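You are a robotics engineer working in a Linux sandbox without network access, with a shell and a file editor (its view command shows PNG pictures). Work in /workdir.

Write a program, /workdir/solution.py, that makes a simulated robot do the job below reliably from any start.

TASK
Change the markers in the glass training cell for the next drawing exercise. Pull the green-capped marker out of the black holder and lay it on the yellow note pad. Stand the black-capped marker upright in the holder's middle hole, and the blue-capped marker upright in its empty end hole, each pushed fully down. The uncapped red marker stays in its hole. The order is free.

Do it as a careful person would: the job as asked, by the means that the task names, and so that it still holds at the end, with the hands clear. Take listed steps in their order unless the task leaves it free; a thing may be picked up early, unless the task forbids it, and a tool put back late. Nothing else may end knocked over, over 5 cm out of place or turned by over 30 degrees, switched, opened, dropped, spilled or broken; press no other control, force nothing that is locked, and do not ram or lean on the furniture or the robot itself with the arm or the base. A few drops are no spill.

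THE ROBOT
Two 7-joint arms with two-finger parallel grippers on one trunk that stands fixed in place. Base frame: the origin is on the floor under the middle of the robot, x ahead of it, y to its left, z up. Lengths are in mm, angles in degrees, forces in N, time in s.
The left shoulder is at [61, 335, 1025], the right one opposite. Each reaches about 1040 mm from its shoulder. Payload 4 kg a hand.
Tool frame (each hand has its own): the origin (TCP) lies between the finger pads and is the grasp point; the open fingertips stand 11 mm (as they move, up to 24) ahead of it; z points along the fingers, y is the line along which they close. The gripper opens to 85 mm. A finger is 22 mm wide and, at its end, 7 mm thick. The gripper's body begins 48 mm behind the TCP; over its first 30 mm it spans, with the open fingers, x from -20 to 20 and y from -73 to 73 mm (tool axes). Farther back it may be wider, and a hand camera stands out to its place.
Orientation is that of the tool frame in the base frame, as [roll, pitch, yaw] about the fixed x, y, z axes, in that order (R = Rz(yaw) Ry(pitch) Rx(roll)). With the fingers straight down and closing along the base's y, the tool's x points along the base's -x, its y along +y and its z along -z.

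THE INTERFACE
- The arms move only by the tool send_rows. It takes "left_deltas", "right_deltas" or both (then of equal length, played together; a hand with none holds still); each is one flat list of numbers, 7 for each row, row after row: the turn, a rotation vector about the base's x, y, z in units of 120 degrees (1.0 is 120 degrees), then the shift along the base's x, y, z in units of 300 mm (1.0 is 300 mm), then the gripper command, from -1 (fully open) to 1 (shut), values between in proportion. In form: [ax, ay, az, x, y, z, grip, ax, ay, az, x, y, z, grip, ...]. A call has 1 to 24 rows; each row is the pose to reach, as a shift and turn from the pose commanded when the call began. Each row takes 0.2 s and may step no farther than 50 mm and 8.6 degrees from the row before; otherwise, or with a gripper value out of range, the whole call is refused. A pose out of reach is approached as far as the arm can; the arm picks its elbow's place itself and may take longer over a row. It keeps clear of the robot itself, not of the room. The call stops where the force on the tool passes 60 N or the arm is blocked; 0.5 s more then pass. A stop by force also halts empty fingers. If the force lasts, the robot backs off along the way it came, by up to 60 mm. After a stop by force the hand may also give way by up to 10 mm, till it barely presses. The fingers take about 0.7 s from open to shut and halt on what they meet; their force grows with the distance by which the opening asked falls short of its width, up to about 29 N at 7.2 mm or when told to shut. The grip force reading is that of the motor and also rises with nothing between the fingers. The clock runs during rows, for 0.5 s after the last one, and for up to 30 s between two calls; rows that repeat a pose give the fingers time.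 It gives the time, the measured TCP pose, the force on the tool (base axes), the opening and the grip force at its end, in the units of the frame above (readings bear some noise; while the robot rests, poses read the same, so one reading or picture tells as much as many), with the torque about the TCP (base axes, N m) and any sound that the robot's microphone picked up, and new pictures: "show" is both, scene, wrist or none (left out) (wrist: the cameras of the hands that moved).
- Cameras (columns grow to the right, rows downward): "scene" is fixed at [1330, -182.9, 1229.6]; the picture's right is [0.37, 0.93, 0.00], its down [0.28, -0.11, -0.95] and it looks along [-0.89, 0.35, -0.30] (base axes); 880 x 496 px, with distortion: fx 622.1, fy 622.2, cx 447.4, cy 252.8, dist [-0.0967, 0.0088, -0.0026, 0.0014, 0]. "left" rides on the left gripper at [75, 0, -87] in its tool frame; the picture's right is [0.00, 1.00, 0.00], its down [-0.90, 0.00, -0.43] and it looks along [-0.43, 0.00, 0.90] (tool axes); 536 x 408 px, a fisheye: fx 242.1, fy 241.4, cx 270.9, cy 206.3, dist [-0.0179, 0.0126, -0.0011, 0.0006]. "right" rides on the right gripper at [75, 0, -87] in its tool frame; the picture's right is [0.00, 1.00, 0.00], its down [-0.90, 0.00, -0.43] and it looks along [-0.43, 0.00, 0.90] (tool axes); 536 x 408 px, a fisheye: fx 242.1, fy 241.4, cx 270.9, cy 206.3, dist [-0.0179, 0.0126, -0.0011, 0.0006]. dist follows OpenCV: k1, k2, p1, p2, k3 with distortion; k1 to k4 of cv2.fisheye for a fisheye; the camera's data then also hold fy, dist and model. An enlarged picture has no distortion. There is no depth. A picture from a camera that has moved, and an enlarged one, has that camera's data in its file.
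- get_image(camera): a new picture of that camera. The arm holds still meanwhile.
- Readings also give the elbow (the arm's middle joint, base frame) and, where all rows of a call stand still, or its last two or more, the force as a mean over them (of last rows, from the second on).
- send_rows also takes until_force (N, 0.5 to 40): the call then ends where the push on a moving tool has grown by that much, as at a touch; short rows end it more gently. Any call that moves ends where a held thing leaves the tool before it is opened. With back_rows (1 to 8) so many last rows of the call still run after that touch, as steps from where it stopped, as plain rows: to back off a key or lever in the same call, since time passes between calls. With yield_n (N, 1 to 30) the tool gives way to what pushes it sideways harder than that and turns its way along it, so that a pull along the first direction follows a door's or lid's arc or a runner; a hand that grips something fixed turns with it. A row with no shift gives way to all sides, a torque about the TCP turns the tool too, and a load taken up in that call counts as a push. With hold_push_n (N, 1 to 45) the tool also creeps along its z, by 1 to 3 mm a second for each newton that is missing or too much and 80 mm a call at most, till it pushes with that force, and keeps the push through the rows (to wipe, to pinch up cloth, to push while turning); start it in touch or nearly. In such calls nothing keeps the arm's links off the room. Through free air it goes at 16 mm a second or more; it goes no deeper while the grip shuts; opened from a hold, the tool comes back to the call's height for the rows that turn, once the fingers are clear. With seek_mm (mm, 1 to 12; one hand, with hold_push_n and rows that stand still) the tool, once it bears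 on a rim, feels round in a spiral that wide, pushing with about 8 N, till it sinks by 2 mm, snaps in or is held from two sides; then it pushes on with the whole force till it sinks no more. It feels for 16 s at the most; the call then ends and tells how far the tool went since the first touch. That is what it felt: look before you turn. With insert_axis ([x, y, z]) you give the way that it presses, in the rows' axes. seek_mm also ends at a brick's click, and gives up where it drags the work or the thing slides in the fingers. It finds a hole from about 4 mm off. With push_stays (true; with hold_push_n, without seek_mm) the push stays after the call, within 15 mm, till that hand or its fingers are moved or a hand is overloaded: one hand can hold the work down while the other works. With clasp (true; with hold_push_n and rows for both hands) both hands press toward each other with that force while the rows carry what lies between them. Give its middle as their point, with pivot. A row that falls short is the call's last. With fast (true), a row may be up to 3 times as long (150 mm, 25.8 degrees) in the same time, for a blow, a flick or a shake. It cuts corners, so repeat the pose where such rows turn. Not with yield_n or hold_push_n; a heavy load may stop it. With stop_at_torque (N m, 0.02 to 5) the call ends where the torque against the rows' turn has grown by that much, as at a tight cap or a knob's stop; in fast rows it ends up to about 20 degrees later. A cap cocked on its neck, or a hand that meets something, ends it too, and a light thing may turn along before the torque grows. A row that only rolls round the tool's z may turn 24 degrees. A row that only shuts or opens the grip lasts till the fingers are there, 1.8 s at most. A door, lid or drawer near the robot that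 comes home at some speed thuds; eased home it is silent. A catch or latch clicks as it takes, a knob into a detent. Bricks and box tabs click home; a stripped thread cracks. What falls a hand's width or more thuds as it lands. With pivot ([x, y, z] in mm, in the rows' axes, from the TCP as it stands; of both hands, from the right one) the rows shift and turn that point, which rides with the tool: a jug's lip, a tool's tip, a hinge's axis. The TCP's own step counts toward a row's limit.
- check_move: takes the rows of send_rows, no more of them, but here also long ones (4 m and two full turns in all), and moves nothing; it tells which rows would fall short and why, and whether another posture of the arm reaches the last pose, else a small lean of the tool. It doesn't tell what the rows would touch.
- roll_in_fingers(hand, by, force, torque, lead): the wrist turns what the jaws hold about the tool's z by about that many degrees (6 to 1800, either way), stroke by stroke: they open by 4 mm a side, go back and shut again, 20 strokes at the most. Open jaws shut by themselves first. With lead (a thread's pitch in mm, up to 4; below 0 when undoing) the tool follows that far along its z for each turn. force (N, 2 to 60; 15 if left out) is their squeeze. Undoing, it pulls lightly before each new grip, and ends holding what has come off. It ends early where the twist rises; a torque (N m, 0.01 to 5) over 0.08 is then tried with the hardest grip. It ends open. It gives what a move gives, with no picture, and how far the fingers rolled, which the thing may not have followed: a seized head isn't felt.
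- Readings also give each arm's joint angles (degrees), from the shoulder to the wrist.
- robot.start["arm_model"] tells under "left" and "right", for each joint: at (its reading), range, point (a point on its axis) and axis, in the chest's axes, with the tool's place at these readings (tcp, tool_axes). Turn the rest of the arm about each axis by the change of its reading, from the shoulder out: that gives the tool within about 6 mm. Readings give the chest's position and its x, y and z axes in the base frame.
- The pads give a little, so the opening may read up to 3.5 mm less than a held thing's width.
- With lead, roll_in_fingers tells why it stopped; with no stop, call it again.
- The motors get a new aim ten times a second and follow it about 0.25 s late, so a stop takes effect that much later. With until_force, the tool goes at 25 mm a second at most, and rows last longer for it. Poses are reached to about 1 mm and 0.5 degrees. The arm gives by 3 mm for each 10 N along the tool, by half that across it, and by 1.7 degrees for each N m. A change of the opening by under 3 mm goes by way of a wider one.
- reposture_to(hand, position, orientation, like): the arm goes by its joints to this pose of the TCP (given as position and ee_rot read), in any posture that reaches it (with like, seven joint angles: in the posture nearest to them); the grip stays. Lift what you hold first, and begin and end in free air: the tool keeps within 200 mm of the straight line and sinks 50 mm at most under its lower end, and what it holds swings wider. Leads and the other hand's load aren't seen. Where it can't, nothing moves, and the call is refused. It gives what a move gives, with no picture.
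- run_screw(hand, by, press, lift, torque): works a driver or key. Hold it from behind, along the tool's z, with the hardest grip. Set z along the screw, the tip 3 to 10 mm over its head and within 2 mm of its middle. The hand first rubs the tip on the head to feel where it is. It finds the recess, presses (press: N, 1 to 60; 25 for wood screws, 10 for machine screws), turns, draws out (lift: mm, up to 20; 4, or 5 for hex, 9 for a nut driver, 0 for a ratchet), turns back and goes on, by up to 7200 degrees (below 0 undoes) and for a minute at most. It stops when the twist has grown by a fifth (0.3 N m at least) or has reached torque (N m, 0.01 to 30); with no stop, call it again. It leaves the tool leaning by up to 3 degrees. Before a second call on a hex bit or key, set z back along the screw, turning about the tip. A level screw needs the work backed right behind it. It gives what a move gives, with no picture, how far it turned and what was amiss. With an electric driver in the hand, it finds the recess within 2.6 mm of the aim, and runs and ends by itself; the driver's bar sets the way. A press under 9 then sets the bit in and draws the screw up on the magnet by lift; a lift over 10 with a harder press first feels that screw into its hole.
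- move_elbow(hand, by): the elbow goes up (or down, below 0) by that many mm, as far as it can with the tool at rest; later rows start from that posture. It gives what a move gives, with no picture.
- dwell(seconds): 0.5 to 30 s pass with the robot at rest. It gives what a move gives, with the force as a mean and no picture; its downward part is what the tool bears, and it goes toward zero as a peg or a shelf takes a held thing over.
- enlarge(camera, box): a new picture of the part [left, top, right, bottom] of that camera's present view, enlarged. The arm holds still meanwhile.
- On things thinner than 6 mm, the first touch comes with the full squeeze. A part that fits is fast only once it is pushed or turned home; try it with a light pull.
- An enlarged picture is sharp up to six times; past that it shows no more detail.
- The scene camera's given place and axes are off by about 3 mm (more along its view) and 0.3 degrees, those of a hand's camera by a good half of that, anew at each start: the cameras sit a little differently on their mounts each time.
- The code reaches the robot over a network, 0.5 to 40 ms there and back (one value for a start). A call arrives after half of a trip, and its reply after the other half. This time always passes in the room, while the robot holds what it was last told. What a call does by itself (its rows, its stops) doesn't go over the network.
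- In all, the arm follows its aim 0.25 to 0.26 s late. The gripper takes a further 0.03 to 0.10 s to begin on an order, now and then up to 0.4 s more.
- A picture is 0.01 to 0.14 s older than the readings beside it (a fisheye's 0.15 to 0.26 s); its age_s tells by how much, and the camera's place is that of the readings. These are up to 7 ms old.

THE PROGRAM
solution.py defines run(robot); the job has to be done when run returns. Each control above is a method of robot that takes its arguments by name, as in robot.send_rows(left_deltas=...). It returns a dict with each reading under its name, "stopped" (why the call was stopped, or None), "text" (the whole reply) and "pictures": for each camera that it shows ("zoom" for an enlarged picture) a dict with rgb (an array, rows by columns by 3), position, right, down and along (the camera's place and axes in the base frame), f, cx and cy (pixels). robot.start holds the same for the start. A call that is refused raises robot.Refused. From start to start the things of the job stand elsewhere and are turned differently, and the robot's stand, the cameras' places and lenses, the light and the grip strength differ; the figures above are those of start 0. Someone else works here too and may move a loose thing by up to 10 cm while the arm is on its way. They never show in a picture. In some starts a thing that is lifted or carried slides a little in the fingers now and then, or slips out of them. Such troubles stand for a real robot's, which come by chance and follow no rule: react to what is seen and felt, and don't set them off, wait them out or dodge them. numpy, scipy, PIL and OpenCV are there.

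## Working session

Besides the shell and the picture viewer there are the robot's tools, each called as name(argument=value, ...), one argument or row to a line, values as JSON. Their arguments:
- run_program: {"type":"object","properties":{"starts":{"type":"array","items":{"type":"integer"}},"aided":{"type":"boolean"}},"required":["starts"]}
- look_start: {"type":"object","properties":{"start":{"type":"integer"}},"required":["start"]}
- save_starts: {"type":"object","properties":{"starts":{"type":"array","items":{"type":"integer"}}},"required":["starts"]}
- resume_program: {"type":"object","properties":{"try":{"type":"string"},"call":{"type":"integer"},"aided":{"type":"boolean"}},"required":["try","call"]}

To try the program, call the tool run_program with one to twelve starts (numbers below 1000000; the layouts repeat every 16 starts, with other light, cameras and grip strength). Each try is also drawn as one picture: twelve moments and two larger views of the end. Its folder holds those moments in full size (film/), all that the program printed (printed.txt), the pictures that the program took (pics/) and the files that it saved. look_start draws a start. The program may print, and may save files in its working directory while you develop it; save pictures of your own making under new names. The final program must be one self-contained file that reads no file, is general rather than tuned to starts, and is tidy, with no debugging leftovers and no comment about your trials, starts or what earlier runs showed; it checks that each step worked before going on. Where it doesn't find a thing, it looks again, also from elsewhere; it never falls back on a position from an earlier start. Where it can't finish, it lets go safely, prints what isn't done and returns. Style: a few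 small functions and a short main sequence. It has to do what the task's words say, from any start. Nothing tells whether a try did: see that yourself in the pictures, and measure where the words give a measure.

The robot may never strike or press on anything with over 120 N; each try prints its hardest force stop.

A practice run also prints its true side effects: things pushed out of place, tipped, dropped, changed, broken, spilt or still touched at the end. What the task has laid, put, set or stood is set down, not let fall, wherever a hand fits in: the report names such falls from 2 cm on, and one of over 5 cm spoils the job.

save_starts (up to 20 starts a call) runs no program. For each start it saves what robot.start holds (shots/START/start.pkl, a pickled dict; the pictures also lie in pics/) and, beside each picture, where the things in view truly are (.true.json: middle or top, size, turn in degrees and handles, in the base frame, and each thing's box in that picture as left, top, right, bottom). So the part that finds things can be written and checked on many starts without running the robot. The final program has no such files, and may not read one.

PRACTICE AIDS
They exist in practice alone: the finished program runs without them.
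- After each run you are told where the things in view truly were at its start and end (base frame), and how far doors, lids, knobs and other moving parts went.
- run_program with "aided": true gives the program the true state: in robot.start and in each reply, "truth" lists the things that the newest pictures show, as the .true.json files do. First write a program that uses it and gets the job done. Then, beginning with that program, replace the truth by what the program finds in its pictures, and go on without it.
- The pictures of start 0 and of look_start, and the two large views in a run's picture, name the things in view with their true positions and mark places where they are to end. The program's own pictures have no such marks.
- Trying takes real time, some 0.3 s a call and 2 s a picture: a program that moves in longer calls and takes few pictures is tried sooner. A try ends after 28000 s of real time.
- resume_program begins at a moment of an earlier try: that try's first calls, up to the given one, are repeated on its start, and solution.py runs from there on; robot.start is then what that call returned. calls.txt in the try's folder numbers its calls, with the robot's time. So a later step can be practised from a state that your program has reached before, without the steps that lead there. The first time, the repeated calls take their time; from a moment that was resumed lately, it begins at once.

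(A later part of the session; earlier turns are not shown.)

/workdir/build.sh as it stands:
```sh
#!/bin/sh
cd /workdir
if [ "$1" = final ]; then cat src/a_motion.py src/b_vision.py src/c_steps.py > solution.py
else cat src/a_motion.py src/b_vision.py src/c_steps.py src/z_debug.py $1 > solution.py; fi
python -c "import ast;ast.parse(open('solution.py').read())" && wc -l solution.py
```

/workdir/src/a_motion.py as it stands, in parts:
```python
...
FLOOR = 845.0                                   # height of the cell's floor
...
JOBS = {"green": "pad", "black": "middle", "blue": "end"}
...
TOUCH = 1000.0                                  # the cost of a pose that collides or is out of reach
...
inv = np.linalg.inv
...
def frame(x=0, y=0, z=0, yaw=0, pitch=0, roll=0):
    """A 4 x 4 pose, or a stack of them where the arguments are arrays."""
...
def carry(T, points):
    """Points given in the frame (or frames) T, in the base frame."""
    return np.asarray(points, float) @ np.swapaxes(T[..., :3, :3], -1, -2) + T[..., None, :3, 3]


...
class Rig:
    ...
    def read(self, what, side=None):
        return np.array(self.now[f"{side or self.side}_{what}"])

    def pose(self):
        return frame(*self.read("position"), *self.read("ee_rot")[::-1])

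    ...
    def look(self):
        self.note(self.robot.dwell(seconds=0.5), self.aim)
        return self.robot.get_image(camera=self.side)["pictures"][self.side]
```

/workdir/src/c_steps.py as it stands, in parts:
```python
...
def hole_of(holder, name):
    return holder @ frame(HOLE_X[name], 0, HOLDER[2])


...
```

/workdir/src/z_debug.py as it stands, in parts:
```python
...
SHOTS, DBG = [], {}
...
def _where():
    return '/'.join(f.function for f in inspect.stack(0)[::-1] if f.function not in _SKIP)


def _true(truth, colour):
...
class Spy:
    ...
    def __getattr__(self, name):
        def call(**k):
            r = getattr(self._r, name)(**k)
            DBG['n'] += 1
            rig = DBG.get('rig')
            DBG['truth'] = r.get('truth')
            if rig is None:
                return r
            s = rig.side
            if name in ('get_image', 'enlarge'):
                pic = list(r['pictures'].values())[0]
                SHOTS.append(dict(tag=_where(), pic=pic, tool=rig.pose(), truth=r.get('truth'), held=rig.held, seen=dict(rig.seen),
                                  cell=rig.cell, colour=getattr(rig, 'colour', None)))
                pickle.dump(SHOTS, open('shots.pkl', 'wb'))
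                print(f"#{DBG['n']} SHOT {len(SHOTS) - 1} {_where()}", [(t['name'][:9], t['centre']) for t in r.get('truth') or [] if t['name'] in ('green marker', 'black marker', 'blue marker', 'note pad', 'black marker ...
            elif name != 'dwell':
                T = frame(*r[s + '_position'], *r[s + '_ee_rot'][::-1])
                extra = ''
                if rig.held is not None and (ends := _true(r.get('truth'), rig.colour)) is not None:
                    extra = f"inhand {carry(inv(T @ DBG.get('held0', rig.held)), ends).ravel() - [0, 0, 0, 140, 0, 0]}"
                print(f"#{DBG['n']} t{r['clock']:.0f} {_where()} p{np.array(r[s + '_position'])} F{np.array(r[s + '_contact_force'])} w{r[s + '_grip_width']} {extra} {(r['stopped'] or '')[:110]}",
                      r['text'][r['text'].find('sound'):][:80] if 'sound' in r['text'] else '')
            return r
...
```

run_program(
  starts=[0,1,10],
  aided=true,
)

```text
start 0: the program ran to its end; ended at 719 s after 386 calls; force stops 0; side effects: none; picture: runs/008_start0/film.png
truly, at the start (base frame, mm): green marker middle [739.0, 281.0, 943.0], turned 180.0 degrees; note pad middle [695.0, -80.0, 850.0], turned 108.0 degrees; black marker middle [672.0, 255.0, 851.0], turned 159.0 degrees; black marker holder second hole top [778.0, 281.0, 877.0], turned -179.0 degrees; blue marker middle [766.0, 122.0, 851.0], turned -90.0 degrees; black marker holder third hole top [739.0, 281.0, 877.0], turned -179.0 degrees; cell door middle [251.0, 401.0, 1227.0], turned to 105.0 degrees (shut 0.0, open 110.0); marker cap middle [739.0, 281.0, 999.0], turned 180.0 degrees; marker cap middle [655.0, 202.0, 852.0], turned 159.0 degrees
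truly, at the end (base frame, mm): green marker middle [698.0, -75.0, 859.0], turned -81.0 degrees; note pad middle [695.0, -80.0, 850.0], turned 108.0 degrees; black marker middle [638.0, 146.0, 851.0], turned 25.0 degrees; black marker holder second hole top [778.0, 280.0, 877.0], turned -179.0 degrees; blue marker middle [766.0, 122.0, 851.0], turned -90.0 degrees; black marker holder third hole top [739.0, 279.0, 877.0], turned -179.0 degrees; cell door middle [251.0, 401.0, 1227.0], turned to 105.0 degrees (shut 0.0, open 110.0); cell door handle middle [-15.0, 518.0, 1170.0], turned to 0.0 degrees (shut 0.0, open 90.0)
truly, parts that move: cell door turns from 0 (shut) to 110 (open) degrees: 105 at the start, 105 to 105 on the way, 105 at the end; toy car wheel turns from 0 (shut) to 360 (open) degrees: 0 at the start, 0 to 0 on the way, 0 at the end; toy car wheel turns from 0 (shut) to 360 (open) degrees: 0 at the start, 0 to 0 on the way, 0 at the end; toy car wheel turns from 0 (shut) to 360 (open) degrees: 0 at the start, 0 to 0 on the way, 0 at the end; toy car wheel turns from 0 (shut) to 360 (open) degrees: 0 at the start, 0 to 0 on the way, 0 at the end; cell door handle turns from 0 (shut) to 90 (open) degrees: 0 at the start, 0 to 0 on the way, 0 at the end
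-4.8 -0.5 -2.8 -1.2]  
#366 t675 transfer/insert/move p[751.8 256.5 977.4] F[0.3 0.1 1.3] w10.3 inhand [-0.8  2.1 -5.4 -0.9 -1.8 -1. ] stopped in row 9 (left hand): the force on the tool changed by as much as was asked; the commanded pose now li 
Trying again: the marker does not go fully down in the middle hole
#367 t678 let_go/move p[ 750.6  255.7 1046.8] F[-0.1 -0.4 -1. ] w10.3 inhand [-0.1  1.9 -5.8 -0.3 -2.1 -0.8]  
#368 t680 let_go/lay/travel p[ 727.9  234.5 1032.5] F[-0.2  0.  -0.1] w10.3 inhand [-0.6  3.2 -4.3 -0.8 -2.9 -1. ]  
#369 t682 let_go/lay/travel p[ 705.   213.6 1018.3] F[0.1 0.  0.1] w10.3 inhand [-1.2  1.5 -5.1 -1.3 -2.4 -1.6]  
#370 t684 let_go/lay/travel p[ 681.3  192.7 1004.5] F[-0.3  0.1  0.6] w10.3 inhand [-0.6  1.8 -3.7 -0.6 -1.9 -2. ]  
#371 t686 let_go/lay/travel p[658.6 172.5 990.3] F[-0.2  0.7 -0.8] w10.3 inhand [-1.3  2.2 -4.4 -1.4 -2.4 -1.5]  
#372 t688 let_go/lay/travel p[635.7 151.9 976.2] F[ 0.7  0.  -0.7] w10.3 inhand [-0.8  2.1 -6.  -0.9 -2.9 -1. ]  
#374 SHOT 49 let_go/lay/measure_held/look [('green mar', [698.0, -75.0, 859.0]), ('note pad', [695.0, -80.0, 850.0]), ('black mar', [638.0, 148.0, 951.0]), ('blue mark', [766.0, 122.0, 851.0]), ('black mar', [789.0, 281.0, 876.0])]
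     held black score 0.90 [676.9  81.7 937.3 609.8 204.4 943.3] ERR [  9.5  -7.6  -6.6   4.7  -9.4 -15.6] vs grip [-12.5  -2.4  -9.8 -12.7  -2.4 -16.3]
#375 t691 let_go/lay/move p[635.9 152.4 901.8] F[-0.2  0.5  0.8] w10.3 inhand [ 0.   2.4 -5.2 -0.1 -2.1 -1.6]  
#376 t696 let_go/lay/move p[635.4 151.4 876.4] F[-0.2 -0.2  1. ] w10.3 inhand [-1.1  1.3 -1.1 -1.2 -0.9 -5.2] stopped in row 24 (left hand): the force on the tool changed by as much as was asked; the commanded pose now l 
#377 t698 let_go/lay/release/fingers p[635.4 151.4 876.4] F[-0.5  0.4 -0.9] w32.1   
#378 t701 let_go/lay/release/move p[634.9 151.  965.8] F[-0.9  0.3  0.5] w32.1   
#379 t703 park/travel p[572.3 135.7 989.2] F[-0.1  1.  -0.2] w32.1   
#380 t706 park/travel p[ 511.2  123.4 1013.7] F[-0.1  0.3  0.2] w32.1   
#381 t708 park/travel p[ 452.6  117.6 1037.5] F[1.2 0.3 0.2] w32.1   
#382 t710 park/travel p[ 398.9  119.3 1061. ] F[-0.7 -0.1  0.6] w32.1   
#383 t713 park/travel p[ 349.6  129.9 1083.9] F[-0.5 -0.2 -0.6] w32.1   
#384 t715 park/travel p[ 303.3  147.9 1105.8] F[0.  0.1 0.5] w32.1   
#385 t717 park/travel p[ 261.   172.1 1128.3] F[ 0.6  0.5 -0.9] w32.1   
#386 t719 park/travel p[ 220.3  200.2 1150.2] F[-0.6 -0.4  0. ] w32.1   
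Not done: black blue
cpu 65.745710468

start 1: the program ran to its end; ended at 235 s after 123 calls; force stops 0; side effects: none; picture: runs/008_start1/film.png
truly, at the start (base frame, mm): green marker middle [689.0, 331.0, 943.0], turned 180.0 degrees; note pad middle [637.0, -30.0, 850.0], turned 137.0 degrees; black marker middle [622.0, 305.0, 851.0], turned 159.0 degrees; black marker holder second hole top [728.0, 332.0, 877.0], turned -179.0 degrees; blue marker middle [716.0, 172.0, 851.0], turned -90.0 degrees; black marker holder third hole top [689.0, 331.0, 877.0], turned -179.0 degrees; cell door middle [201.0, 451.0, 1227.0], turned to 105.0 degrees (shut 0.0, open 110.0); marker cap middle [605.0, 252.0, 852.0], turned 159.0 degrees; cell door handle middle [-65.0, 568.0, 1170.0], turned to 0.0 degrees (shut 0.0, open 90.0)
truly, at the end (base frame, mm): green marker middle [633.0, -34.0, 859.0], turned 168.0 degrees; note pad middle [637.0, -30.0, 850.0], turned 137.0 degrees; black marker middle [729.0, 330.0, 943.0], turned -117.0 degrees; black marker holder second hole top [728.0, 332.0, 877.0], turned -179.0 degrees; blue marker middle [690.0, 332.0, 943.0], turned -97.0 degrees; black marker holder third hole top [689.0, 331.0, 877.0], turned -179.0 degrees; cell door middle [201.0, 451.0, 1227.0], turned to 105.0 degrees (shut 0.0, open 110.0); cell door handle middle [-65.0, 568.0, 1170.0], turned to 0.0 degrees (shut 0.0, open 90.0)
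truly, parts that move: cell door turns from 0 (shut) to 110 (open) degrees: 105 at the start, 105 to 105 on the way, 105 at the end; cell door handle turns from 0 (shut) to 90 (open) degrees: 0 at the start, 0 to 0 on the way, 0 at the end; toy car wheel turns from 0 (shut) to 360 (open) degrees: 0 at the start, 0 to 0 on the way, 0 at the end; toy car wheel turns from 0 (shut) to 360 (open) degrees: 0 at the start, 0 to 0 on the way, 0 at the end; toy car wheel turns from 0 (shut) to 360 (open) degrees: 0 at the start, 0 to 0 on the way, 0 at the end; toy car wheel turns from 0 (shut) to 360 (open) degrees: 0 at the start, 0 to 0 on the way, 0 at the end
score 1.14 [ 689.8  328.8  932.1  689.5  328.2 1072.1] ERR [-0.2 -4.4  0.1 -0.5 -2.5  0.2] vs grip [ 1.5 -1.2  2.4  1.5 -1.2  4.2]
#103 t192 transfer/insert/move p[680.3 315.2 984.5] F[ 0.5 -0.4 -0.9] w10.1 inhand [ 0.7  0.7 -1.3  0.6 -0.4  2.1]  
#104 t196 transfer/insert/move p[680.8 315.2 967.8] F[ 0.  -0.3  0.1] w10.1 inhand [ 0.4  1.2 -1.   0.3 -0.   2.3]  
#105 t201 transfer/insert/move p[680.4 315.  948.5] F[-0.1  0.   0.6] w10.1 inhand [ 0.7 -0.2  0.5  0.7 -0.1  1.7] stopped in row 21 (left hand): the force on the tool changed by as much as was asked; the commanded pose now l 
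#106 t203 transfer/insert/release/fingers p[680.4 314.9 948.5] F[-0.4  0.1  0.4] w32.0   
#107 t205 transfer/insert/release/move p[644.9 255.6 948.5] F[-0.8 -0.4  0. ] w32.0   
#108 t206 let_go/fingers p[645.  255.7 948.5] F[ 0.6 -0.1 -0.1] w32.0   
#109 t209 let_go/move p[ 645.1  255.4 1018.4] F[0.9 0.1 0.2] w32.0   
#110 t211 survey/travel p[ 632.7  230.9 1033.7] F[ 0.5 -0.7  0.8] w32.0   
#111 t213 survey/travel p[ 619.7  206.6 1048.9] F[-0.4  0.8  0.4] w32.0   
#112 t215 survey/travel p[ 607.6  181.6 1063.9] F[ 0.  -0.3  0.6] w32.0   
#113 t217 survey/travel p[ 594.5  157.7 1079.7] F[-0.5 -0.4  0.5] w32.0   
#114 t219 survey/travel p[ 581.4  133.5 1095. ] F[0.2 0.3 0. ] w32.0   
#116 SHOT 11 survey/look [('green mar', [633.0, -34.0, 859.0]), ('note pad', [637.0, -30.0, 850.0]), ('black mar', [729.0, 330.0, 943.0]), ('blue mark', [690.0, 332.0, 943.0]), ('black mar', [739.0, 332.0, 876.0])]
     holder score 0.94 (array([736.7, 328. , 845. ]), np.float64(-2.5))
     pad score 0.76 (array([631.8, -32.7, 852. ]), np.float64(47.3))
     lying green score 0.83 [619.1 -99.9 857.8 648.   37.1 857.8] ERR [-1.  -1.1 -1.2  0.5 -1.5 -1.2] 
     standing black score 0.72 [ 726.9  325.8  877.   727.7  329.8 1017. ] ERR [-2.1 -4.2  0.  -1.3 -0.2 -0. ] 
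     standing blue score 0.82 [ 688.1  327.7  877.   690.2  330.8 1017. ] ERR [-1.9 -4.3  0.   0.2 -1.2 -0. ] 
#117 t223 let_go/fingers p[ 581.4  133.3 1095.4] F[-0.3 -0.3 -0.2] w32.0   
#118 t225 park/travel p[ 520.8  157.5 1103.9] F[0.6 0.2 0.5] w32.0   
#119 t227 park/travel p[ 460.6  181.9 1113. ] F[-0.1 -0.2  0.2] w32.0   
#120 t229 park/travel p[ 400.   206.4 1122.5] F[-1.1 -0.2  0.2] w32.0   
#121 t231 park/travel p[ 340.6  231.  1131.6] F[-0.2  0.4 -0.1] w32.0   
#122 t233 park/travel p[ 279.9  255.3 1140.9] F[ 0.2  0.2 -0.3] w32.0   
#123 t235 park/travel p[ 219.5  279.9 1150.1] F[-0.5 -0.3 -0.1] w32.0   
Done.
cpu 22.902788019

start 10: the program ran to its end; ended at 799 s after 532 calls; force stops 0; side effects: none; picture: runs/008_start10/film.png
truly, at the start (base frame, mm): green marker middle [686.0, -288.0, 943.0], turned 135.0 degrees; note pad middle [427.0, -479.0, 850.0], turned 73.0 degrees; black marker middle [621.0, -259.0, 851.0], turned 114.0 degrees; black marker holder second hole top [714.0, -315.0, 877.0], turned 136.0 degrees; blue marker middle [593.0, -420.0, 851.0], turned -135.0 degrees; black marker holder third hole top [686.0, -288.0, 877.0], turned 136.0 degrees; cell door middle [426.0, 141.0, 1227.0], turned to 105.0 degrees (shut 0.0, open 110.0); marker cap middle [686.0, -288.0, 999.0], turned 135.0 degrees; marker cap middle [571.0, -285.0, 852.0], turned 114.0 degrees; marker cap middle [634.0, -458.0, 852.0], turned -135.0 degrees
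truly, at the end (base frame, mm): green marker middle [423.0, -477.0, 859.0], turned 42.0 degrees; note pad middle [427.0, -480.0, 850.0], turned 73.0 degrees; black marker middle [373.0, -645.0, 851.0], turned -48.0 degrees; blue marker middle [593.0, -420.0, 851.0], turned -135.0 degrees; cell door middle [426.0, 141.0, 1227.0], turned to 105.0 degrees (shut 0.0, open 110.0); cell door handle middle [320.0, 412.0, 1170.0], turned to 0.0 degrees (shut 0.0, open 90.0)
truly, parts that move: cell door turns from 0 (shut) to 110 (open) degrees: 105 at the start, 105 to 105 on the way, 105 at the end; cell door handle turns from 0 (shut) to 90 (open) degrees: 0 at the start, 0 to 0 on the way, 0 at the end; toy car wheel turns from 0 (shut) to 360 (open) degrees: 0 at the start, 0 to 0 on the way, 0 at the end; toy car wheel turns from 0 (shut) to 360 (open) degrees: 0 at the start, 0 to 0 on the way, 0 at the end; toy car wheel turns from 0 (shut) to 360 (open) degrees: 0 at the start, 0 to 0 on the way, 0 at the end; controller main switch turns from 0 (shut) to 90 (open) degrees: 90 at the start, 90 to 90 on the way, 90 at the end
  978.6] F[-0.8  0.   0.1] w10.2 inhand [-0.3 -0.3 -0.7 -0.3  0.5  1. ]  
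#513 t764 transfer/insert/move p[ 694.7 -323.7  962.6] F[ 0.5 -0.6  0.7] w10.2 inhand [-0.3 -0.6  1.6 -0.4  0.9 -0.1]  
#514 t768 transfer/insert/move p[ 694.9 -323.8  949.5] F[ 0.  -0.7  0.7] w10.2 inhand [-0.3 -1.5  0.1 -0.3  1.1  0. ] stopped in row 16 (right hand): the force on the tool changed by as much as was asked; the commanded pose now  
Trying again: the marker does not go fully down in the middle hole
#515 t771 let_go/move p[ 695.  -323.3 1020. ] F[ 0.4 -0.1 -0.5] w10.2 inhand [-0.8 -1.7  0.4 -0.8  0.9  0.4]  
#516 t774 let_go/lay/travel p[ 631.7 -387.8 1007. ] F[0. 0. 0.] w10.2 inhand [-0.3 -1.2  2.4 -0.3  1.2 -0.6]  
#517 t775 let_go/lay/travel p[ 567.4 -451.2  994.7] F[ 0.1 -0.5  0. ] w10.2 inhand [-0.4 -0.8  1.9 -0.4  1.  -0.7]  
#518 t777 let_go/lay/travel p[ 503.8 -514.9  982.1] F[ 0.1 -0.3 -1.4] w10.2 inhand [-0.6 -1.7  0.6 -0.6  1.5  0.2]  
#519 t779 let_go/lay/travel p[ 440.  -577.9  969.5] F[-1.2  0.5  0. ] w10.2 inhand [-0.6 -1.5  1.  -0.6  0.5 -0.3]  
#520 t780 let_go/lay/travel p[ 376.6 -641.6  956.7] F[-0.4 -0.4  0.5] w10.2 inhand [-0.2 -1.   1.  -0.2  1.  -0.5]  
#522 SHOT 77 let_go/lay/measure_held/look [('green mar', [423.0, -477.0, 859.0]), ('note pad', [427.0, -480.0, 850.0]), ('black mar', [371.0, -646.0, 935.0]), ('blue mark', [593.0, -420.0, 851.0])]
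     held black score 1.30 [ 327.4 -686.7  941.7  429.  -590.4  939.4] ERR [4.3 4.8 6.7 4.4 4.6 4.4] vs grip [5.9 0.9 6.8 5.9 0.9 5.2]
#523 t783 let_go/lay/move p[ 376.9 -640.6  882.3] F[-0.8  0.6  0.2] w10.2 inhand [-0.8 -0.   1.5 -0.8  0.4  0.1]  
#524 t786 let_go/lay/move p[ 377.1 -640.5  872.9] F[0.  0.4 0.6] w10.2 inhand [-0.3 -1.5 -0.3 -0.3  0.7  0.8] stopped in row 10 (right hand): the force on the tool changed by as much as was asked; the commanded pose now  
#525 t787 let_go/lay/release/fingers p[ 377.2 -640.6  872.9] F[-0.2 -0.2 -0.9] w32.4   
#526 t790 let_go/lay/release/move p[ 376.8 -640.7  963.2] F[ 0.5  0.1 -0.4] w32.4   
#527 t792 park/travel p[ 350.6 -566.7  994.6] F[ 0.1 -0.3 -0.8] w32.4   
#528 t793 park/travel p[ 324.3 -493.6 1025.6] F[-0.6 -0.6  0.3] w32.4   
#529 t794 park/travel p[ 298.2 -419.8 1057. ] F[-0.5 -0.6  0.3] w32.4   
#530 t796 park/travel p[ 271.9 -347.2 1087.7] F[-0.2 -0.3  0.1] w32.4   
#531 t797 park/travel p[ 246.4 -273.6 1118.3] F[-0.5 -0.4 -0.7] w32.4   
#532 t799 park/travel p[ 220.1 -199.4 1150.1] F[-0.2 -0.5 -0.3] w32.4   
Not done: black blue
cpu 76.906195786
```

```bash
cd /workdir && cat > lg.sh <<'EOF'
#!/bin/sh
# lg.sh run : compact log
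grep -v -e '/travel ' -e '^ *leans' runs/$1/printed.txt | sed -e 's/stopped in row \([0-9]*\).*force on the tool changed.*/TOUCH \1/' -e 's/np.float64//' -e "s/SHOT \([0-9]*\) \([a-z_/]*\) .*/SHOT \1 \2/" -e 's/transfer\///' | cut -c1-190
EOF
chmod +x lg.sh; ./lg.sh 008_start0 | head -130
```

```text
cell (array([570.,  25., 845.]), (-1.5))
#5 t8 let_go/fingers p[ 366.3  277.6 1191.4] F[0.1 0.4 0.2] w32.1   
#14 SHOT 0 survey/look
     holder score 0.93 (array([784.8, 275.8, 845. ]), (-3.0))
     pad score 0.81 (array([695.3, -77.8, 852. ]), (18.9))
     standing green score 0.74 [ 737.3  275.8  877.   737.9  277.3 1017. ] ERR [-1.7 -5.2  0.  -1.1 -3.7 -0. ] 
     lying black score 0.96 [694.4 315.1 850.8 649.7 182.5 850.8] ERR [ 2.3 -2.7  0.9  0.3 -2.1 -1.6] 
     lying blue score 0.86 [699.  117.8 850.8 838.9 123.1 850.8] ERR [-1.1 -1.9  0.9 -1.1 -1.6 -1.6] 
TAKE green lean 20
#21 SHOT 1 take/take/look
     standing green score 0.86 [ 736.1  275.5  877.   740.9  280.9 1016.9] ERR [-2.9 -5.5  0.   1.9 -0.1 -0.1] 
#22 t41 take/take/move p[679.6 219.2 977.2] F[-0.2 -0.3 -0.1] w32.1   
#23 t45 take/take/move p[726.3 264.8 950. ] F[ 0.1 -0.6 -0.3] w32.1   
#24 t47 take/take/fingers p[726.2 264.8 950. ] F[-0.4  0.3 -0.6] w11.3   
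#25 t50 take/take/move p[724.8 264.1 990.6] F[-0.1  0.  -0.7] w11.3 inhand [ 0.5  1.4 -1.3  0.4 -0.7  4. ]  
#26 t51 take/take/move p[ 724.7  265.2 1005.1] F[0.3 0.7 0.2] w11.3 inhand [ 0.   1.3 -1.4 -0.1 -0.9  4. ]  
#37 SHOT 2 lay/measure_held/look
     held green score 1.12 [765.9 -72.  945.2 626.4 -82.3 951.1] ERR [ 1.1  1.3 -0.3  1.1  1.  -1.9] vs grip [-0.8 -0.9 -2.4 -0.9 -0.9  3. ]
#38 t74 lay/move p[691.  -80.4 895.9] F[ 0.4  0.4 -0.2] w10.6 inhand [-0.1 -0.1 -2.7 -0.4  0.2  4.9]  
#39 t78 lay/move p[691.9 -79.2 879.6] F[ 0.2 -0.9  0.6] w10.6 inhand [-0.3  1.3 -2.2 -0.5 -1.   5.1] TOUCH 17
#40 t80 lay/release/fingers p[691.9 -79.2 879.6] F[-0.4  0.7  0. ] w31.5   
#41 t82 lay/release/move p[691.8 -79.6 970.7] F[-0.5 -0.2  0. ] w31.5   
#42 t84 let_go/fingers p[691.3 -79.5 970.2] F[-0.9  0.6 -0.5] w31.5   
#43 t87 let_go/move p[ 691.7  -79.2 1039.2] F[-0.3  0.1  0. ] w31.5   
#51 SHOT 3 survey/look
     holder score 0.99 (array([786.3, 274.5, 845. ]), (-0.1))
     pad score 0.92 (array([692. , -79.4, 852. ]), (18.0))
     lying green score 0.82 [763.9 -68.5 857.8 624.3 -79.5 857.8] ERR [ 0.   1.8 -0.1  0.1  0.7 -2.6] 
     lying black score 0.96 [694.6 315.2 850.8 649.5 182.6 850.8] ERR [ 2.4 -2.6  0.9  0.1 -1.9 -1.6] 
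     lying blue score 0.86 [699.  117.7 850.8 838.9 123.4 850.8] ERR [-1.  -1.9  0.9 -1.  -1.2 -1.6] 
TAKE black lean 20
#58 SHOT 4 take/take/look
     lying black score 0.98 [692.8 320.  850.8 649.4 186.9 850.8] ERR [ 0.6  2.1  0.9 -0.   2.3 -1.6] 
#59 t119 take/take/move p[669.8 250.8 890.3] F[0.2 0.  0. ] w31.5   
#60 t124 take/take/move p[670.1 252.  870.7] F[-1.  -0.1  0.6] w31.5  TOUCH 20
#61 t124 take/take/move p[670.2 252.  872.7] F[0.3 0.  0.9] w31.5   
#62 t126 take/take/fingers p[670.2 252.  872.9] F[-0.3  0.4  0.8] w9.8   
#63 t128 take/take/move p[670.4 250.4 962.4] F[-0.5  0.1 -0.1] w9.8 inhand [ 2.2 -0.   0.4  2.2  0.8  0.9]  
#72 SHOT 5 insert/measure_held/look
     held black score 0.94 [ 737.8  180.3  922.9  749.4  191.4 1062. ] ERR [ 2.3  1.9 -9.2  6.4  5.5 -9.8] vs grip [-7.  -0.7 -4.5 -7.1 -0.7 -8.4]
     hole score 0.87 (array([778.7, 280.4, 907. ]), (-0.1))
#73 t147 insert/move p[ 758.3  260.7 1010. ] F[0.1 0.1 0.5] w9.8 inhand [ 1.4 -1.  -0.5  1.4  0.7  1.1]  
#75 SHOT 6 insert/measure_held/look
     held black score 1.05 [ 770.9  272.4  934.4  780.1  281.4 1073.8] ERR [-5.4 -6.  -5.6  8.7  8.1 -6.1] vs grip [ -3.9  -0.4   6.5  -4.9  -0.4 -10. ]
#76 t150 insert/move p[761.5 263.8 986.8] F[ 0.2  0.3 -0.7] w9.8 inhand [ 1.6  1.2 -1.3  1.5 -0.2  1.4]  
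#77 t154 insert/move p[761.  263.1 974.1] F[ 0.2 -0.6  1.7] w9.8 inhand [ 2.1 -0.2 -2.1  2.1  0.1  2. ] TOUCH 18
#78 t155 insert/move p[761.3 263.7 981.5] F[ 0.3  0.4 -1.1] w9.8 inhand [ 1.9 -1.2 -0.6  1.8  0.8  1.7]  
#80 SHOT 7 insert/measure_held/look
     held black score 1.14 [ 779.5  281.3  908.1  778.4  279.8 1048.1] ERR [-4.7 -3.6 -6.5  9.4  7.4 -5.1] vs grip [-3.6 -0.5  5.8 -4.4 -0.5 -9.4]
#81 t158 insert/move p[759.  262.5 987.6] F[-0.3  0.  -0.7] w9.8 inhand [ 2.1 -0.8 -0.6  2.1  0.2  0.8]  
#82 t162 insert/move p[759.1 262.  974.5] F[-0.3 -0.3  1. ] w9.8 inhand [ 1.2  0.5 -1.5  1.1 -0.4  1.4] TOUCH 17
#83 t163 insert/move p[759.3 263.1 982.1] F[ 0.1  0.1 -0.9] w9.8 inhand [ 1.6  0.6 -1.4  1.6 -0.3  1.7]  
#85 SHOT 8 insert/measure_held/look
     held black score 1.11 [ 778.3  280.9  909.1  775.   278.7 1049.1] ERR [-2.5 -4.  -5.4  6.6  6.3 -4.4] vs grip [-2.9 -0.3  3.5 -3.3 -0.3 -7. ]
#86 t165 insert/move p[763.  265.2 986.4] F[-0.7 -0.1 -0.5] w9.8 inhand [ 1.9 -0.1 -1.7  1.9 -0.1  1.6]  
#87 t168 insert/move p[763.3 265.1 975.2] F[ 0.8 -0.3  0. ] w9.8 inhand [ 2.2 -0.3 -1.7  2.1  0.6  1.8] TOUCH 15
#88 t170 insert/move p[763.3 265.1 983.8] F[ 0.4 -0.2  0.9] w9.8 inhand [ 1.6 -0.2 -1.8  1.5  0.6  2. ]  
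#90 SHOT 9 insert/measure_held/look
     held black score 1.12 [ 779.6  281.5  909.7  781.4  282.  1049.7] ERR [-4.1 -4.2 -5.6  7.6  6.2 -4.9] vs grip [-3.1 -0.4  4.6 -3.6 -0.4 -7.5]
#91 t172 insert/move p[760.5 265.9 987.6] F[-0.4  0.  -0.1] w9.8 inhand [ 1.6 -0.9  0.5  1.6  0.9  0.9]  
#92 t176 insert/move p[759.5 265.5 975. ] F[-0.1 -0.4  0.9] w9.8 inhand [ 2.1  0.2 -0.6  2.1  0.2  1.5] TOUCH 16
#93 t177 insert/move p[759.9 266.3 983.1] F[-0.2  0.6 -0.4] w9.8 inhand [ 2.  -0.9 -2.   2.   0.9  1.9]  
#95 SHOT 10 insert/measure_held/look
     held black score 1.10 [ 777.3  282.9  909.8  777.2  282.5 1049.8] ERR [-4.6 -3.9 -5.7  7.9  5.9 -4.7] vs grip [-2.8 -0.3  4.2 -3.3 -0.3 -7.5]
#96 t179 insert/move p[763.4 262.5 987.4] F[0.3 0.3 0.8] w9.8 inhand [ 1.7 -0.1 -0.6  1.7  0.1  1.5]  
#97 t183 insert/move p[763.5 263.3 975.1] F[0.1 0.6 0.6] w9.8 inhand [ 2.   0.2 -0.7  2.   0.2  1.4] TOUCH 16
#98 t184 insert/move p[763.8 262.4 983.1] F[-0.2 -0.3 -1.1] w9.8 inhand [ 2.  -0.5 -1.2  2.  -0.3  1. ]  
#100 SHOT 11 insert/measure_held/look
     held black score 1.10 [ 781.4  279.2  909.8  781.3  278.7 1049.8] ERR [-3.3 -3.5 -5.6  6.5  6.  -4.8] vs grip [-3.  -0.5  4.1 -3.5 -0.5 -7.4]
#101 t186 insert/move p[757.9 259.2 987.7] F[ 0.4  0.1 -0.9] w9.8 inhand [1.6 0.6 0.6 1.6 0.4 0.4]  
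#102 t190 insert/move p[757.8 258.9 975.6] F[-0.7 -0.1  1.4] w9.8 inhand [ 1.7  1.6 -0.4  1.7 -0.4  0.9] TOUCH 17
#103 t192 insert/move p[757.8 259.9 983.7] F[ 0.4 -0.8  0.5] w9.8 inhand [ 1.7 -0.8  0.2  1.7  0.7  1.7]  
#105 SHOT 12 insert/measure_held/look
     held black score 1.15 [ 775.2  276.3  910.2  775.   276.5 1050.2] ERR [-2.5 -2.2 -5.1  7.3  5.4 -4.5] vs grip [-2.8 -0.4  3.7 -3.3 -0.4 -7. ]
#106 t194 insert/move p[765.2 267.8 987.2] F[-0.7  0.6  0.4] w9.8 inhand [ 2.1 -1.2 -0.4  2.1  0.4  1.2]  
#107 t198 insert/move p[765.1 267.6 975.6] F[ 0.3 -0.7  0.5] w9.8 inhand [ 1.7 -1.  -0.4  1.7  0.5  0.9] TOUCH 16
#108 t199 insert/move p[765.2 268.7 983.4] F[-0.1 -0.1  0.1] w9.8 inhand [ 1.9 -1.1 -0.4  1.9  0.4  1.2]  
#110 SHOT 13 insert/measure_held/look
     held black score 1.10 [ 785.4  287.8  912.9  777.8  280.5 1052.5] ERR [-0.3  0.2 -1.3  2.1  0.4 -1.2] vs grip [ 0.1 -0.7 -0.4  0.1 -0.7 -0.6]
#111 t201 insert/move p[759.  264.7 984.8] F[ 0.3 -0.1 -0.7] w9.8 inhand [ 2.2 -1.3 -0.9  2.2  0.5  0.9]  
#112 t204 insert/move p[758.1 264.5 977.1] F[ 0.  -0.3  1.6] w9.8 inhand [ 1.9 -0.3 -1.7  1.8 -0.2  1.6] TOUCH 13
#113 t205 insert/move p[757.9 264.5 984.9] F[0.3 0.6 0.6] w9.8 inhand [ 2.1  1.2 -0.3  2.1 -0.6  1.2]  
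#115 SHOT 14 insert/measure_held/look
     held black score 1.06 [ 775.1  280.5  912.4  774.5  279.8 1052.4] ERR [ 2.1 -0.6 -1.6  1.5  1.1 -1.6] vs grip [-0.1 -0.8 -1.3 -0.1 -0.8 -0.6]
#116 t207 insert/move p[766.1 265.1 986.2] F[-0.1  0.4 -0.1] w9.8 inhand [ 2.   0.3 -2.6  1.9 -0.2  1.9]  
#117 t211 insert/move p[765.7 265.  977.1] F[ 0.4 -0.9  1. ] w9.8 inhand [ 2.   0.1  0.3  2.  -0.4  1. ] TOUCH 13
#118 t212 insert/move p[765.8 264.4 985.4] F[-0.7 -0.3 -0.1] w9.8 inhand [ 1.7  0.5 -0.1  1.7  0.1  0.7]  
#120 SHOT 15 insert/measure_held/look
     held black score 1.08 [ 782.7  279.7  913.7  783.   280.6 1053.7] ERR [ 1.7 -0.3 -2.3  2.   0.6 -2.3] vs grip [-0.3 -1.  -1.1 -0.3 -1.  -1.2]
#121 t214 insert/move p[761.3 261.2 987.2] F[-0.2 -0.8  0. ] w9.8 inhand [ 1.8  0.1 -1.8  1.7  0.2  1.5]  
#122 t217 insert/move p[761.4 260.1 977.2] F[0.7 0.6 1.1] w9.8 inhand [ 1.7  0.2 -1.6  1.7  0.3  1.4] TOUCH 14
#123 t218 insert/move p[761.  260.4 985.7] F[-0.7 -0.3  1. ] w9.8 inhand [ 2.3  1.2 -0.3  2.3 -0.4  1.2]  
#125 SHOT 16 insert/measure_held/look
     held black score 1.05 [ 777.8  276.4  912.3  777.9  276.4 1052.3] ERR [ 1.8 -0.7 -2.7  1.9  1.7 -2.6] vs grip [-0.9 -0.6 -0.9 -0.9 -0.6 -1.3]
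#126 t221 insert/move p[762.  268.9 985.8] F[-0.3  0.2  0. ] w9.8 inhand [2.2 0.  0.9 2.2 0.2 0.7]  
#127 t224 insert/move p[762.1 269.3 976.9] F[ 0.5 -0.2  0.6] w9.8 inhand [ 2.  -0.2 -1.7  2.  -0.   1.3] TOUCH 13
#128 t225 insert/move p[761.6 268.3 984.5] F[-0.7  0.  -1. ] w9.8 inhand [ 2.5  0.3 -1.5  2.4  0.3  1.8]  
Trying again: the marker does not enter the middle hole
#129 t228 let_go/move p[ 762.1  269.  1054.6] F[ 0.6 -0.7 -0.1] w9.8 inhand [ 1.4 -1.5 -0.5  1.4  0.4  1. ]  
#135 SHOT 17 let_go/lay/measure_held/look
     held black score 1.32 [675.2  41.9 940.4 608.6 165.1 940.7] ERR [ 0.9  0.  -0.5  0.8 -0.  -2.6] vs grip [ 1.2 -0.7 -1.   1.2 -0.7 -1.2]
#136 t239 let_go/lay/move p[641.7 102.5 889.5] F[ 0.2  0.  -0.2] w9.8 inhand [ 1.8 -0.9 -0.4  1.7  0.2  1.6]  
#137 t243 let_go/lay/move p[642.4 101.8 873. ] F[1.  0.1 1.9] w9.8 inhand [ 1.9  1.5 -1.   1.8 -0.8  1.3] TOUCH 17
#138 t245 let_go/lay/release/fingers p[642.3 102.1 872.8] F[ 0.3 -0.4  0.3] w32.2   
#139 t248 let_go/lay/release/move p[642.3 101.5 963.2] F[-0.3  0.5 -0.1] w32.2   
#146 SHOT 18 survey/look
     holder score 0.97 (array([786. , 274.4, 845. ]), (-1.5))
     pad score 0.87 (array([692.8, -78.9, 852. ]), (18.9))
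     lying green score 0.83 [763.7 -68.7 857.8 624.1 -79.8 857.8] ERR [-0.1  1.6 -0.1 -0.1  0.5 -2.6] 
     lying black score 0.96 [676.6  38.7 850.8 609.9 161.8 850.8] ERR [ 2.2 -0.8  0.9  0.  -1.9 -1.6] 
     lying blue score 0.86 [698.8 117.3 850.8 838.6 122.9 850.8] ERR [-1.3 -2.4  0.9 -1.3 -1.7 -1.6] 
TAKE black lean 20
#153 SHOT 19 take/take/look
     lying black score 0.97 [677.3  39.1 850.8 610.7 162.3 850.8] ERR [ 2.8 -0.3  0.9  0.8 -1.4 -1.6] 
#154 t277 take/take/move p[642.8 102.5 890.7] F[ 0.6 -0.1 -0.2] w32.2   
#155 t281 take/take/move p[642.6 102.4 870.7] F[-0.5 -0.1  0.8] w32.2  TOUCH 20
#156 t282 take/take/move p[642.6 102.3 872.8] F[1.2 0.1 0. ] w32.2   
#157 t284 take/take/fingers p[642.6 102.2 872.8] F[ 0.2 -0.3 -1. ] w10.3   
#158 t286 take/take/move p[642.5 102.8 962.6] F[-0.2  0.3 -1.3] w10.3 inhand [ 1.5 -0.4 -0.7  1.5 -0.3  1.8]  
#164 SHOT 20 insert/measure_held/look
     held black score 0.99 [ 734.   180.1  930.5  740.9  187.1 1070.1] ERR [ 1.5 -1.6 -1.6  0.9  0.5 -1.7] vs grip [ 0.5 -0.8 -1.6  0.5 -0.8  1. ]
     hole score 0.87 (array([778.6, 280.4, 907. ]), (-1.5))
#165 t297 insert/move p[ 762.4  265.1 1004.3] F[ 0.2 -0.9 -0.7] w10.3 inhand [ 1.2  0.3 -1.1  1.2 -0.2  2.1]  
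#167 SHOT 21 insert/measure_held/look
     held black score 1.06 [ 774.5  275.6  928.3  784.9  286.2 1067.6] ERR [-3.5 -4.4 -4.7  6.9  6.2 -5.4] vs grip [-3.4 -0.6  4.5 -3.9 -0.6 -7.2]
#168 t300 insert/move p[760.9 264.  987.8] F[0.5 1.3 0.7] w10.3 inhand [ 1.4  0.2 -0.9  1.4 -0.5  1.7]  
#169 t304 insert/move p[760.7 264.2 975.1] F[-0.5  0.1  0.3] w10.3 inhand [ 2.1 -0.9 -0.1  2.1  0.1  0.8] TOUCH 17
#170 t305 insert/move p[760.5 264.1 983.4] F[-0.1  0.1 -0.5] w10.3 inhand [ 1.9 -0.3  0.3  1.9  0.7  1.4]  
#172 SHOT 22 insert/measure_held/look
     held black score 1.14 [ 778.   279.8  909.9  778.1  280.4 1049.9] ERR [-2.7 -2.7 -5.4  7.4  5.3 -4.8] vs grip [-3.3 -0.5  4.5 -3.8 -0.5 -7.2]
```

```bash
cd /workdir && ./lg.sh 008_start10 | sed -n '20,100p'
```

```text
#35 t68 lay/move p[ 426.9 -482.   879.2] F[ 0.2 -0.2  0.1] w10.4 inhand [ 0.3  1.4  1.5  0.1 -0.8  8.2] TOUCH 10
#36 t70 lay/release/fingers p[ 426.9 -482.   879.2] F[ 0.4 -0.2  0.4] w32.1   
#37 t72 lay/release/move p[ 426.5 -481.8  969.7] F[0.4 0.2 0. ] w32.1   
#38 t74 let_go/fingers p[ 426.2 -481.7  969.2] F[ 0.3 -0.6  0.6] w32.1   
#39 t77 let_go/move p[ 427.1 -481.6 1039.6] F[ 0.  -0.5 -0.8] w32.1   
#44 SHOT 3 survey/look
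     holder score 1.02 (array([ 723.3, -322.4,  845. ]), (-44.5))
     pad score 0.82 (array([ 426.4, -481.5,  852. ]), (-17.5))
     lying green score 0.78 [ 378.8 -428.9  857.8  471.9 -533.5  857.8] ERR [ 0.1 -0.9 -1.2 -0.8 -1.7 -1.2] 
     lying black score 0.91 [ 683.1 -226.5  850.8  558.3 -290.   850.8] ERR [ 3.6  2.   0.9  3.   3.2 -1.6] 
     lying blue score 0.82 [ 546.4 -375.4  850.8  649.2 -470.5  850.8] ERR [ 1.8 -0.3  0.9  2.  -0.2 -1.6] 
TAKE black lean 20
#50 SHOT 4 take/take/look
     lying black score 0.94 [ 678.5 -229.9  850.8  553.6 -293.1  850.8] ERR [-1.  -1.3  0.9 -1.8  0.  -1.6] 
#51 t99 take/take/move p[ 614.  -263.   890.3] F[-0.1 -0.1 -0.3] w32.1   
#52 t103 take/take/move p[ 613.9 -262.8  870.7] F[-1.  -0.5  1.1] w32.1  TOUCH 19
#53 t104 take/take/move p[ 614.6 -262.5  872.1] F[ 0.3 -0.5  0.3] w32.1   
#54 t106 take/take/fingers p[ 614.6 -262.5  872.4] F[ 0.3 -0.2 -0.5] w10.0   
#55 t108 take/take/move p[ 615.2 -261.9  963. ] F[1.3 0.1 0.2] w10.0 inhand [-1.9 -1.2  1.3 -1.9  0.6  0.8]  
#62 SHOT 5 insert/measure_held/look
     held black score 0.93 [ 648.3 -398.7  930.6  662.  -391.  1069.7] ERR [-5.2 -1.3  1.4  1.1  1.3  0.8] vs grip [-0.2  1.   3.8 -0.3  1.   0.3]
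     hole score 0.94 (array([ 712.7, -312.8,  907. ]), (-44.5))
#63 t121 insert/move p[ 695.8 -323.6 1004.2] F[ 0.1 -0.3 -0.1] w10.0 inhand [-1.7 -1.2  0.9 -1.8  1.   1.5]  
#65 SHOT 6 insert/measure_held/look
     held black score 1.18 [ 710.8 -314.2  938.5  706.2 -316.9 1078.4] ERR [-5.6 -1.2  7.4 -5.2 -3.9  7.4] vs grip [6.4 0.5 6.1 6.4 0.5 7.8]
#66 t123 insert/move p[ 700.  -320.8  980.6] F[1.6 0.1 1.2] w10.0 inhand [-1.5  0.   0.6 -1.5  0.2  1.5]  
#67 t125 insert/move p[ 700.1 -320.7  980.7] F[ 0.3 -0.3  0.8] w10.0 inhand [-1.5 -0.9  1.2 -1.5  1.2  1.1] TOUCH 4
#68 t126 insert/move p[ 699.7 -320.6  988.5] F[ 0.3 -0.4  0.5] w10.0 inhand [-1.3 -1.2  0.9 -1.3  0.9  0.8]  
#70 SHOT 7 insert/measure_held/look
     held black score 1.24 [ 712.5 -312.3  922.5  712.4 -312.4 1062.5] ERR [-5.5 -1.1  7.5 -5.6 -3.7  7.5] vs grip [6.4 0.6 6.2 6.4 0.6 7.6]
#71 t128 insert/move p[ 697.6 -323.2  980.6] F[-0.7  0.3  2.4] w10.0 inhand [-1.4  0.4  0.  -1.5  0.3  1. ]  
#72 t129 insert/move p[ 697.1 -322.8  980.7] F[0.7 0.6 1.2] w10.0 inhand [-1.5 -1.9 -0.8 -1.5  1.5  1.3] TOUCH 4
#73 t131 insert/move p[ 697.4 -322.6  988.9] F[ 0.9  1.1 -0.7] w10.0 inhand [-1.7 -1.3  0.6 -1.7  0.8  0.6]  
#75 SHOT 8 insert/measure_held/look
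     held black score 1.23 [ 710.3 -314.3  922.9  710.3 -314.3 1062.9] ERR [-5.7 -1.1  7.9 -5.7 -3.6  7.9] vs grip [6.5 0.6 6.  6.5 0.6 7.3]
#76 t133 insert/move p[ 703.  -320.3  980.5] F[-0.2 -1.5  3. ] w10.0 inhand [-1.3  0.6  0.2 -1.3  0.5  1.4]  
#77 t134 insert/move p[ 702.6 -320.1  980.5] F[-0.2  0.2  1.3] w10.0 inhand [-1.4 -0.  -0.7 -1.4  0.6  1.9] TOUCH 4
#78 t135 insert/move p[ 702.1 -319.3  988.4] F[-0.3  0.4 -0.1] w10.0 inhand [-1.1 -0.9  1.1 -1.2  0.6  1.6]  
#80 SHOT 9 insert/measure_held/look
     held black score 1.22 [ 715.  -311.4  922.4  715.1 -310.6 1062.4] ERR [-5.  -1.2  7.4 -4.9 -3.   7.4] vs grip [6.3 0.7 6.  6.3 0.7 7.2]
#81 t138 insert/move p[ 698.3 -319.1  980.9] F[-0.1 -0.1  1.5] w10.0 inhand [-1.5 -0.1 -1.1 -1.5  0.3  1.6]  
#82 t139 insert/move p[ 698.  -319.2  980.8] F[-0.2 -0.6  1.1] w10.0 inhand [-1.4 -0.2 -1.1 -1.5  0.2  1.1] TOUCH 3
#83 t140 insert/move p[ 697.9 -319.2  988.6] F[0.3 1.7 0.1] w10.0 inhand [-1.2  0.3 -0.5 -1.2  0.6  1.9]  
#85 SHOT 10 insert/measure_held/look
     held black score 1.20 [ 710.3 -310.6  922.4  711.3 -310.5 1062.4] ERR [-5.7 -2.6  8.4 -4.7 -2.5  8.4] vs grip [6.5 0.7 6.  6.5 0.7 7.2]
#86 t142 insert/move p[ 701.  -322.4  980.6] F[ 0.3 -0.4  2.5] w10.0 inhand [-1.3 -1.5  1.  -1.4  1.2  1.4]  
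#87 t144 insert/move p[ 700.9 -322.7  980.6] F[0.9 0.2 1.6] w10.0 inhand [-1.4 -0.3  0.3 -1.4  0.3  1.7] TOUCH 3
#88 t145 insert/move p[ 700.6 -322.9  988.6] F[ 0.  -0.1  0.2] w10.0 inhand [-1.3 -0.2 -0.2 -1.3  0.3  1.5]  
#90 SHOT 11 insert/measure_held/look
     held black score 1.24 [ 713.1 -314.4  922.8  713.9 -314.5 1062.8] ERR [-5.9 -2.4  7.8 -5.1 -2.5  7.8] vs grip [6.3 0.8 6.2 6.3 0.8 7.3]
#91 t147 insert/move p[ 695.8 -323.9  980.1] F[-0.2  0.6  0.1] w10.0 inhand [-0.8 -0.5  0.6 -0.8  0.9  1. ]  
#92 t151 insert/move p[ 695.9 -323.7  963.5] F[-0.5  0.7  0. ] w10.0 inhand [-1.2 -0.6  0.7 -1.2  0.7  1.2]  
#93 t155 insert/move p[ 696.1 -324.1  950.5] F[-0.5 -0.5  0. ] w10.0 inhand [-1.4  0.1  1.4 -1.4  0.9  0.6] TOUCH 16
Trying again: the marker does not go fully down in the middle hole
#94 t158 let_go/move p[ 696.2 -323.8 1020.4] F[-0.5  1.4 -0.2] w10.0 inhand [-1.1 -0.2  2.  -1.2  0.6  0.3]  
#101 SHOT 12 let_go/lay/measure_held/look
     held black score 1.31 [ 327.6 -686.8  941.4  428.9 -590.2  939.1] ERR [4.4 4.7 5.2 4.3 4.8 5.4] vs grip [5.1 0.8 7.1 5.1 0.8 5.8]
#102 t171 let_go/lay/move p[ 378.  -640.5  882.8] F[1.1 0.7 0. ] w10.0 inhand [-1.6 -1.4  1.9 -1.6  0.6  0.7]  
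#103 t174 let_go/lay/move p[ 378.1 -639.9  872.7] F[-0.5 -1.1  0.3] w10.0 inhand [-1.4 -1.  -0.2 -1.4  0.9  1.1] TOUCH 11
#104 t176 let_go/lay/release/fingers p[ 378.1 -639.9  872.7] F[ 0.2 -0.3  0.1] w32.2   
#105 t178 let_go/lay/release/move p[ 378.1 -640.3  962.3] F[ 0.9 -0.2  0.4] w32.2   
#112 SHOT 13 survey/look
     holder score 1.00 (array([ 724.1, -322.5,  845. ]), (-44.1))
     pad score 0.95 (array([ 426.4, -480.8,  852. ]), (-16.8))
     lying green score 0.76 [ 378.9 -428.8  857.8  472.  -533.4  857.8] ERR [ 0.2 -0.8 -1.2 -0.7 -1.6 -1.2] 
     lying black score 0.89 [ 323.2 -693.8  850.8  426.2 -599.   850.8] ERR [-2.  -3.3  0.9 -0.4 -5.  -1.6] 
     lying blue score 0.82 [ 546.9 -375.3  850.8  649.5 -470.6  850.8] ERR [ 2.3 -0.1  0.9  2.2 -0.3 -1.6] 
TAKE black lean 20
#119 SHOT 14 take/take/look
     lying black score 0.93 [ 325.  -689.9  850.8  426.  -592.9  850.8] ERR [-0.2  0.6  0.9 -0.6  1.1 -1.6] 
#120 t208 take/take/move p[ 376.9 -640.4  889.9] F[ 0.6 -0.8  0.3] w31.8   
#121 t212 take/take/move p[ 377.1 -639.9  870.7] F[0.3 0.5 0.5] w31.8  TOUCH 20
#122 t213 take/take/move p[ 377.  -639.9  872.9] F[-0.2  0.4 -0.4] w32.3   
#123 t215 take/take/fingers p[ 377.  -639.9  873. ] F[ 1.3 -0.7 -0.3] w10.2   
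#124 t217 take/take/move p[ 376.5 -639.6  963.2] F[-0.5  0.4 -0.1] w10.2 inhand [-0.2 -0.9 -1.4 -0.3  0.8  1.3]  
#131 SHOT 15 insert/measure_held/look
     held black score 0.89 [ 650.3 -399.2  931.4  663.1 -390.7 1070.5] ERR [-4.2 -0.7  1.2  1.2  0.3  0.8] vs grip [0.7 1.2 3.1 0.7 1.2 0.2]
     hole score 0.95 (array([ 712.8, -313. ,  907. ]), (-44.1))
#132 t232 insert/move p[ 696.5 -324.4 1003.2] F[ 1.5  0.2 -0.3] w10.2 inhand [-0.6  0.2 -0.9 -0.6  0.4  2. ]  
#134 SHOT 16 insert/measure_held/look
     held black score 1.16 [ 711.5 -314.5  938.8  707.3 -316.9 1078.7] ERR [-5.9 -2.7  7.7 -5.1 -2.6  7.8] vs grip [7.4 0.6 5.2 7.4 0.6 7.5]
```

```bash
cd /workdir && python - <<'EOF'
s=open('src/z_debug.py').read()
s=s.replace("""                print(f"#{DBG['n']} t{r['clock']:.0f}""","""                    if _where().endswith('insert/move') and (h := [t for t in r['truth'] if t['name'] == 'black marker holder']):
                        H = frame(*h[0]['centre'][:2], FLOOR, h[0]['yaw'] + 179.6)
                        extra += f" tail-hole {carry(inv(hole_of(H, JOBS[rig.colour])), ends[:1])[0]}"
                print(f"#{DBG['n']} t{r['clock']:.0f}""")
s=s.replace("[:110]}","[:150]}")
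open('src/z_debug.py','w').write(s)
EOF
cat > src/y_collect.py <<'EOF'


def measure_held(rig):
    picture = rig.look()
    rig.robot.enlarge(camera=rig.side, box=[151, 100, 391, 340])
    ends = _true(DBG['truth'], rig.colour)
    if ends is not None:
        e = carry(inv(rig.pose() @ rig.held), ends)
        if np.abs(e - [[0, 0, 0], [140, 0, 0]])[:, [0, 2]].max() > 4:
            print('   SLID', e.ravel())
            rig.held = rig.held @ frame(e[0, 0], 0, e[0, 2], 0, -np.degrees(np.arctan2(e[1, 2] - e[0, 2], e[1, 0] - e[0, 0])))
    return picture
EOF
./build.sh src/y_collect.py
```

```text
777 solution.py
```

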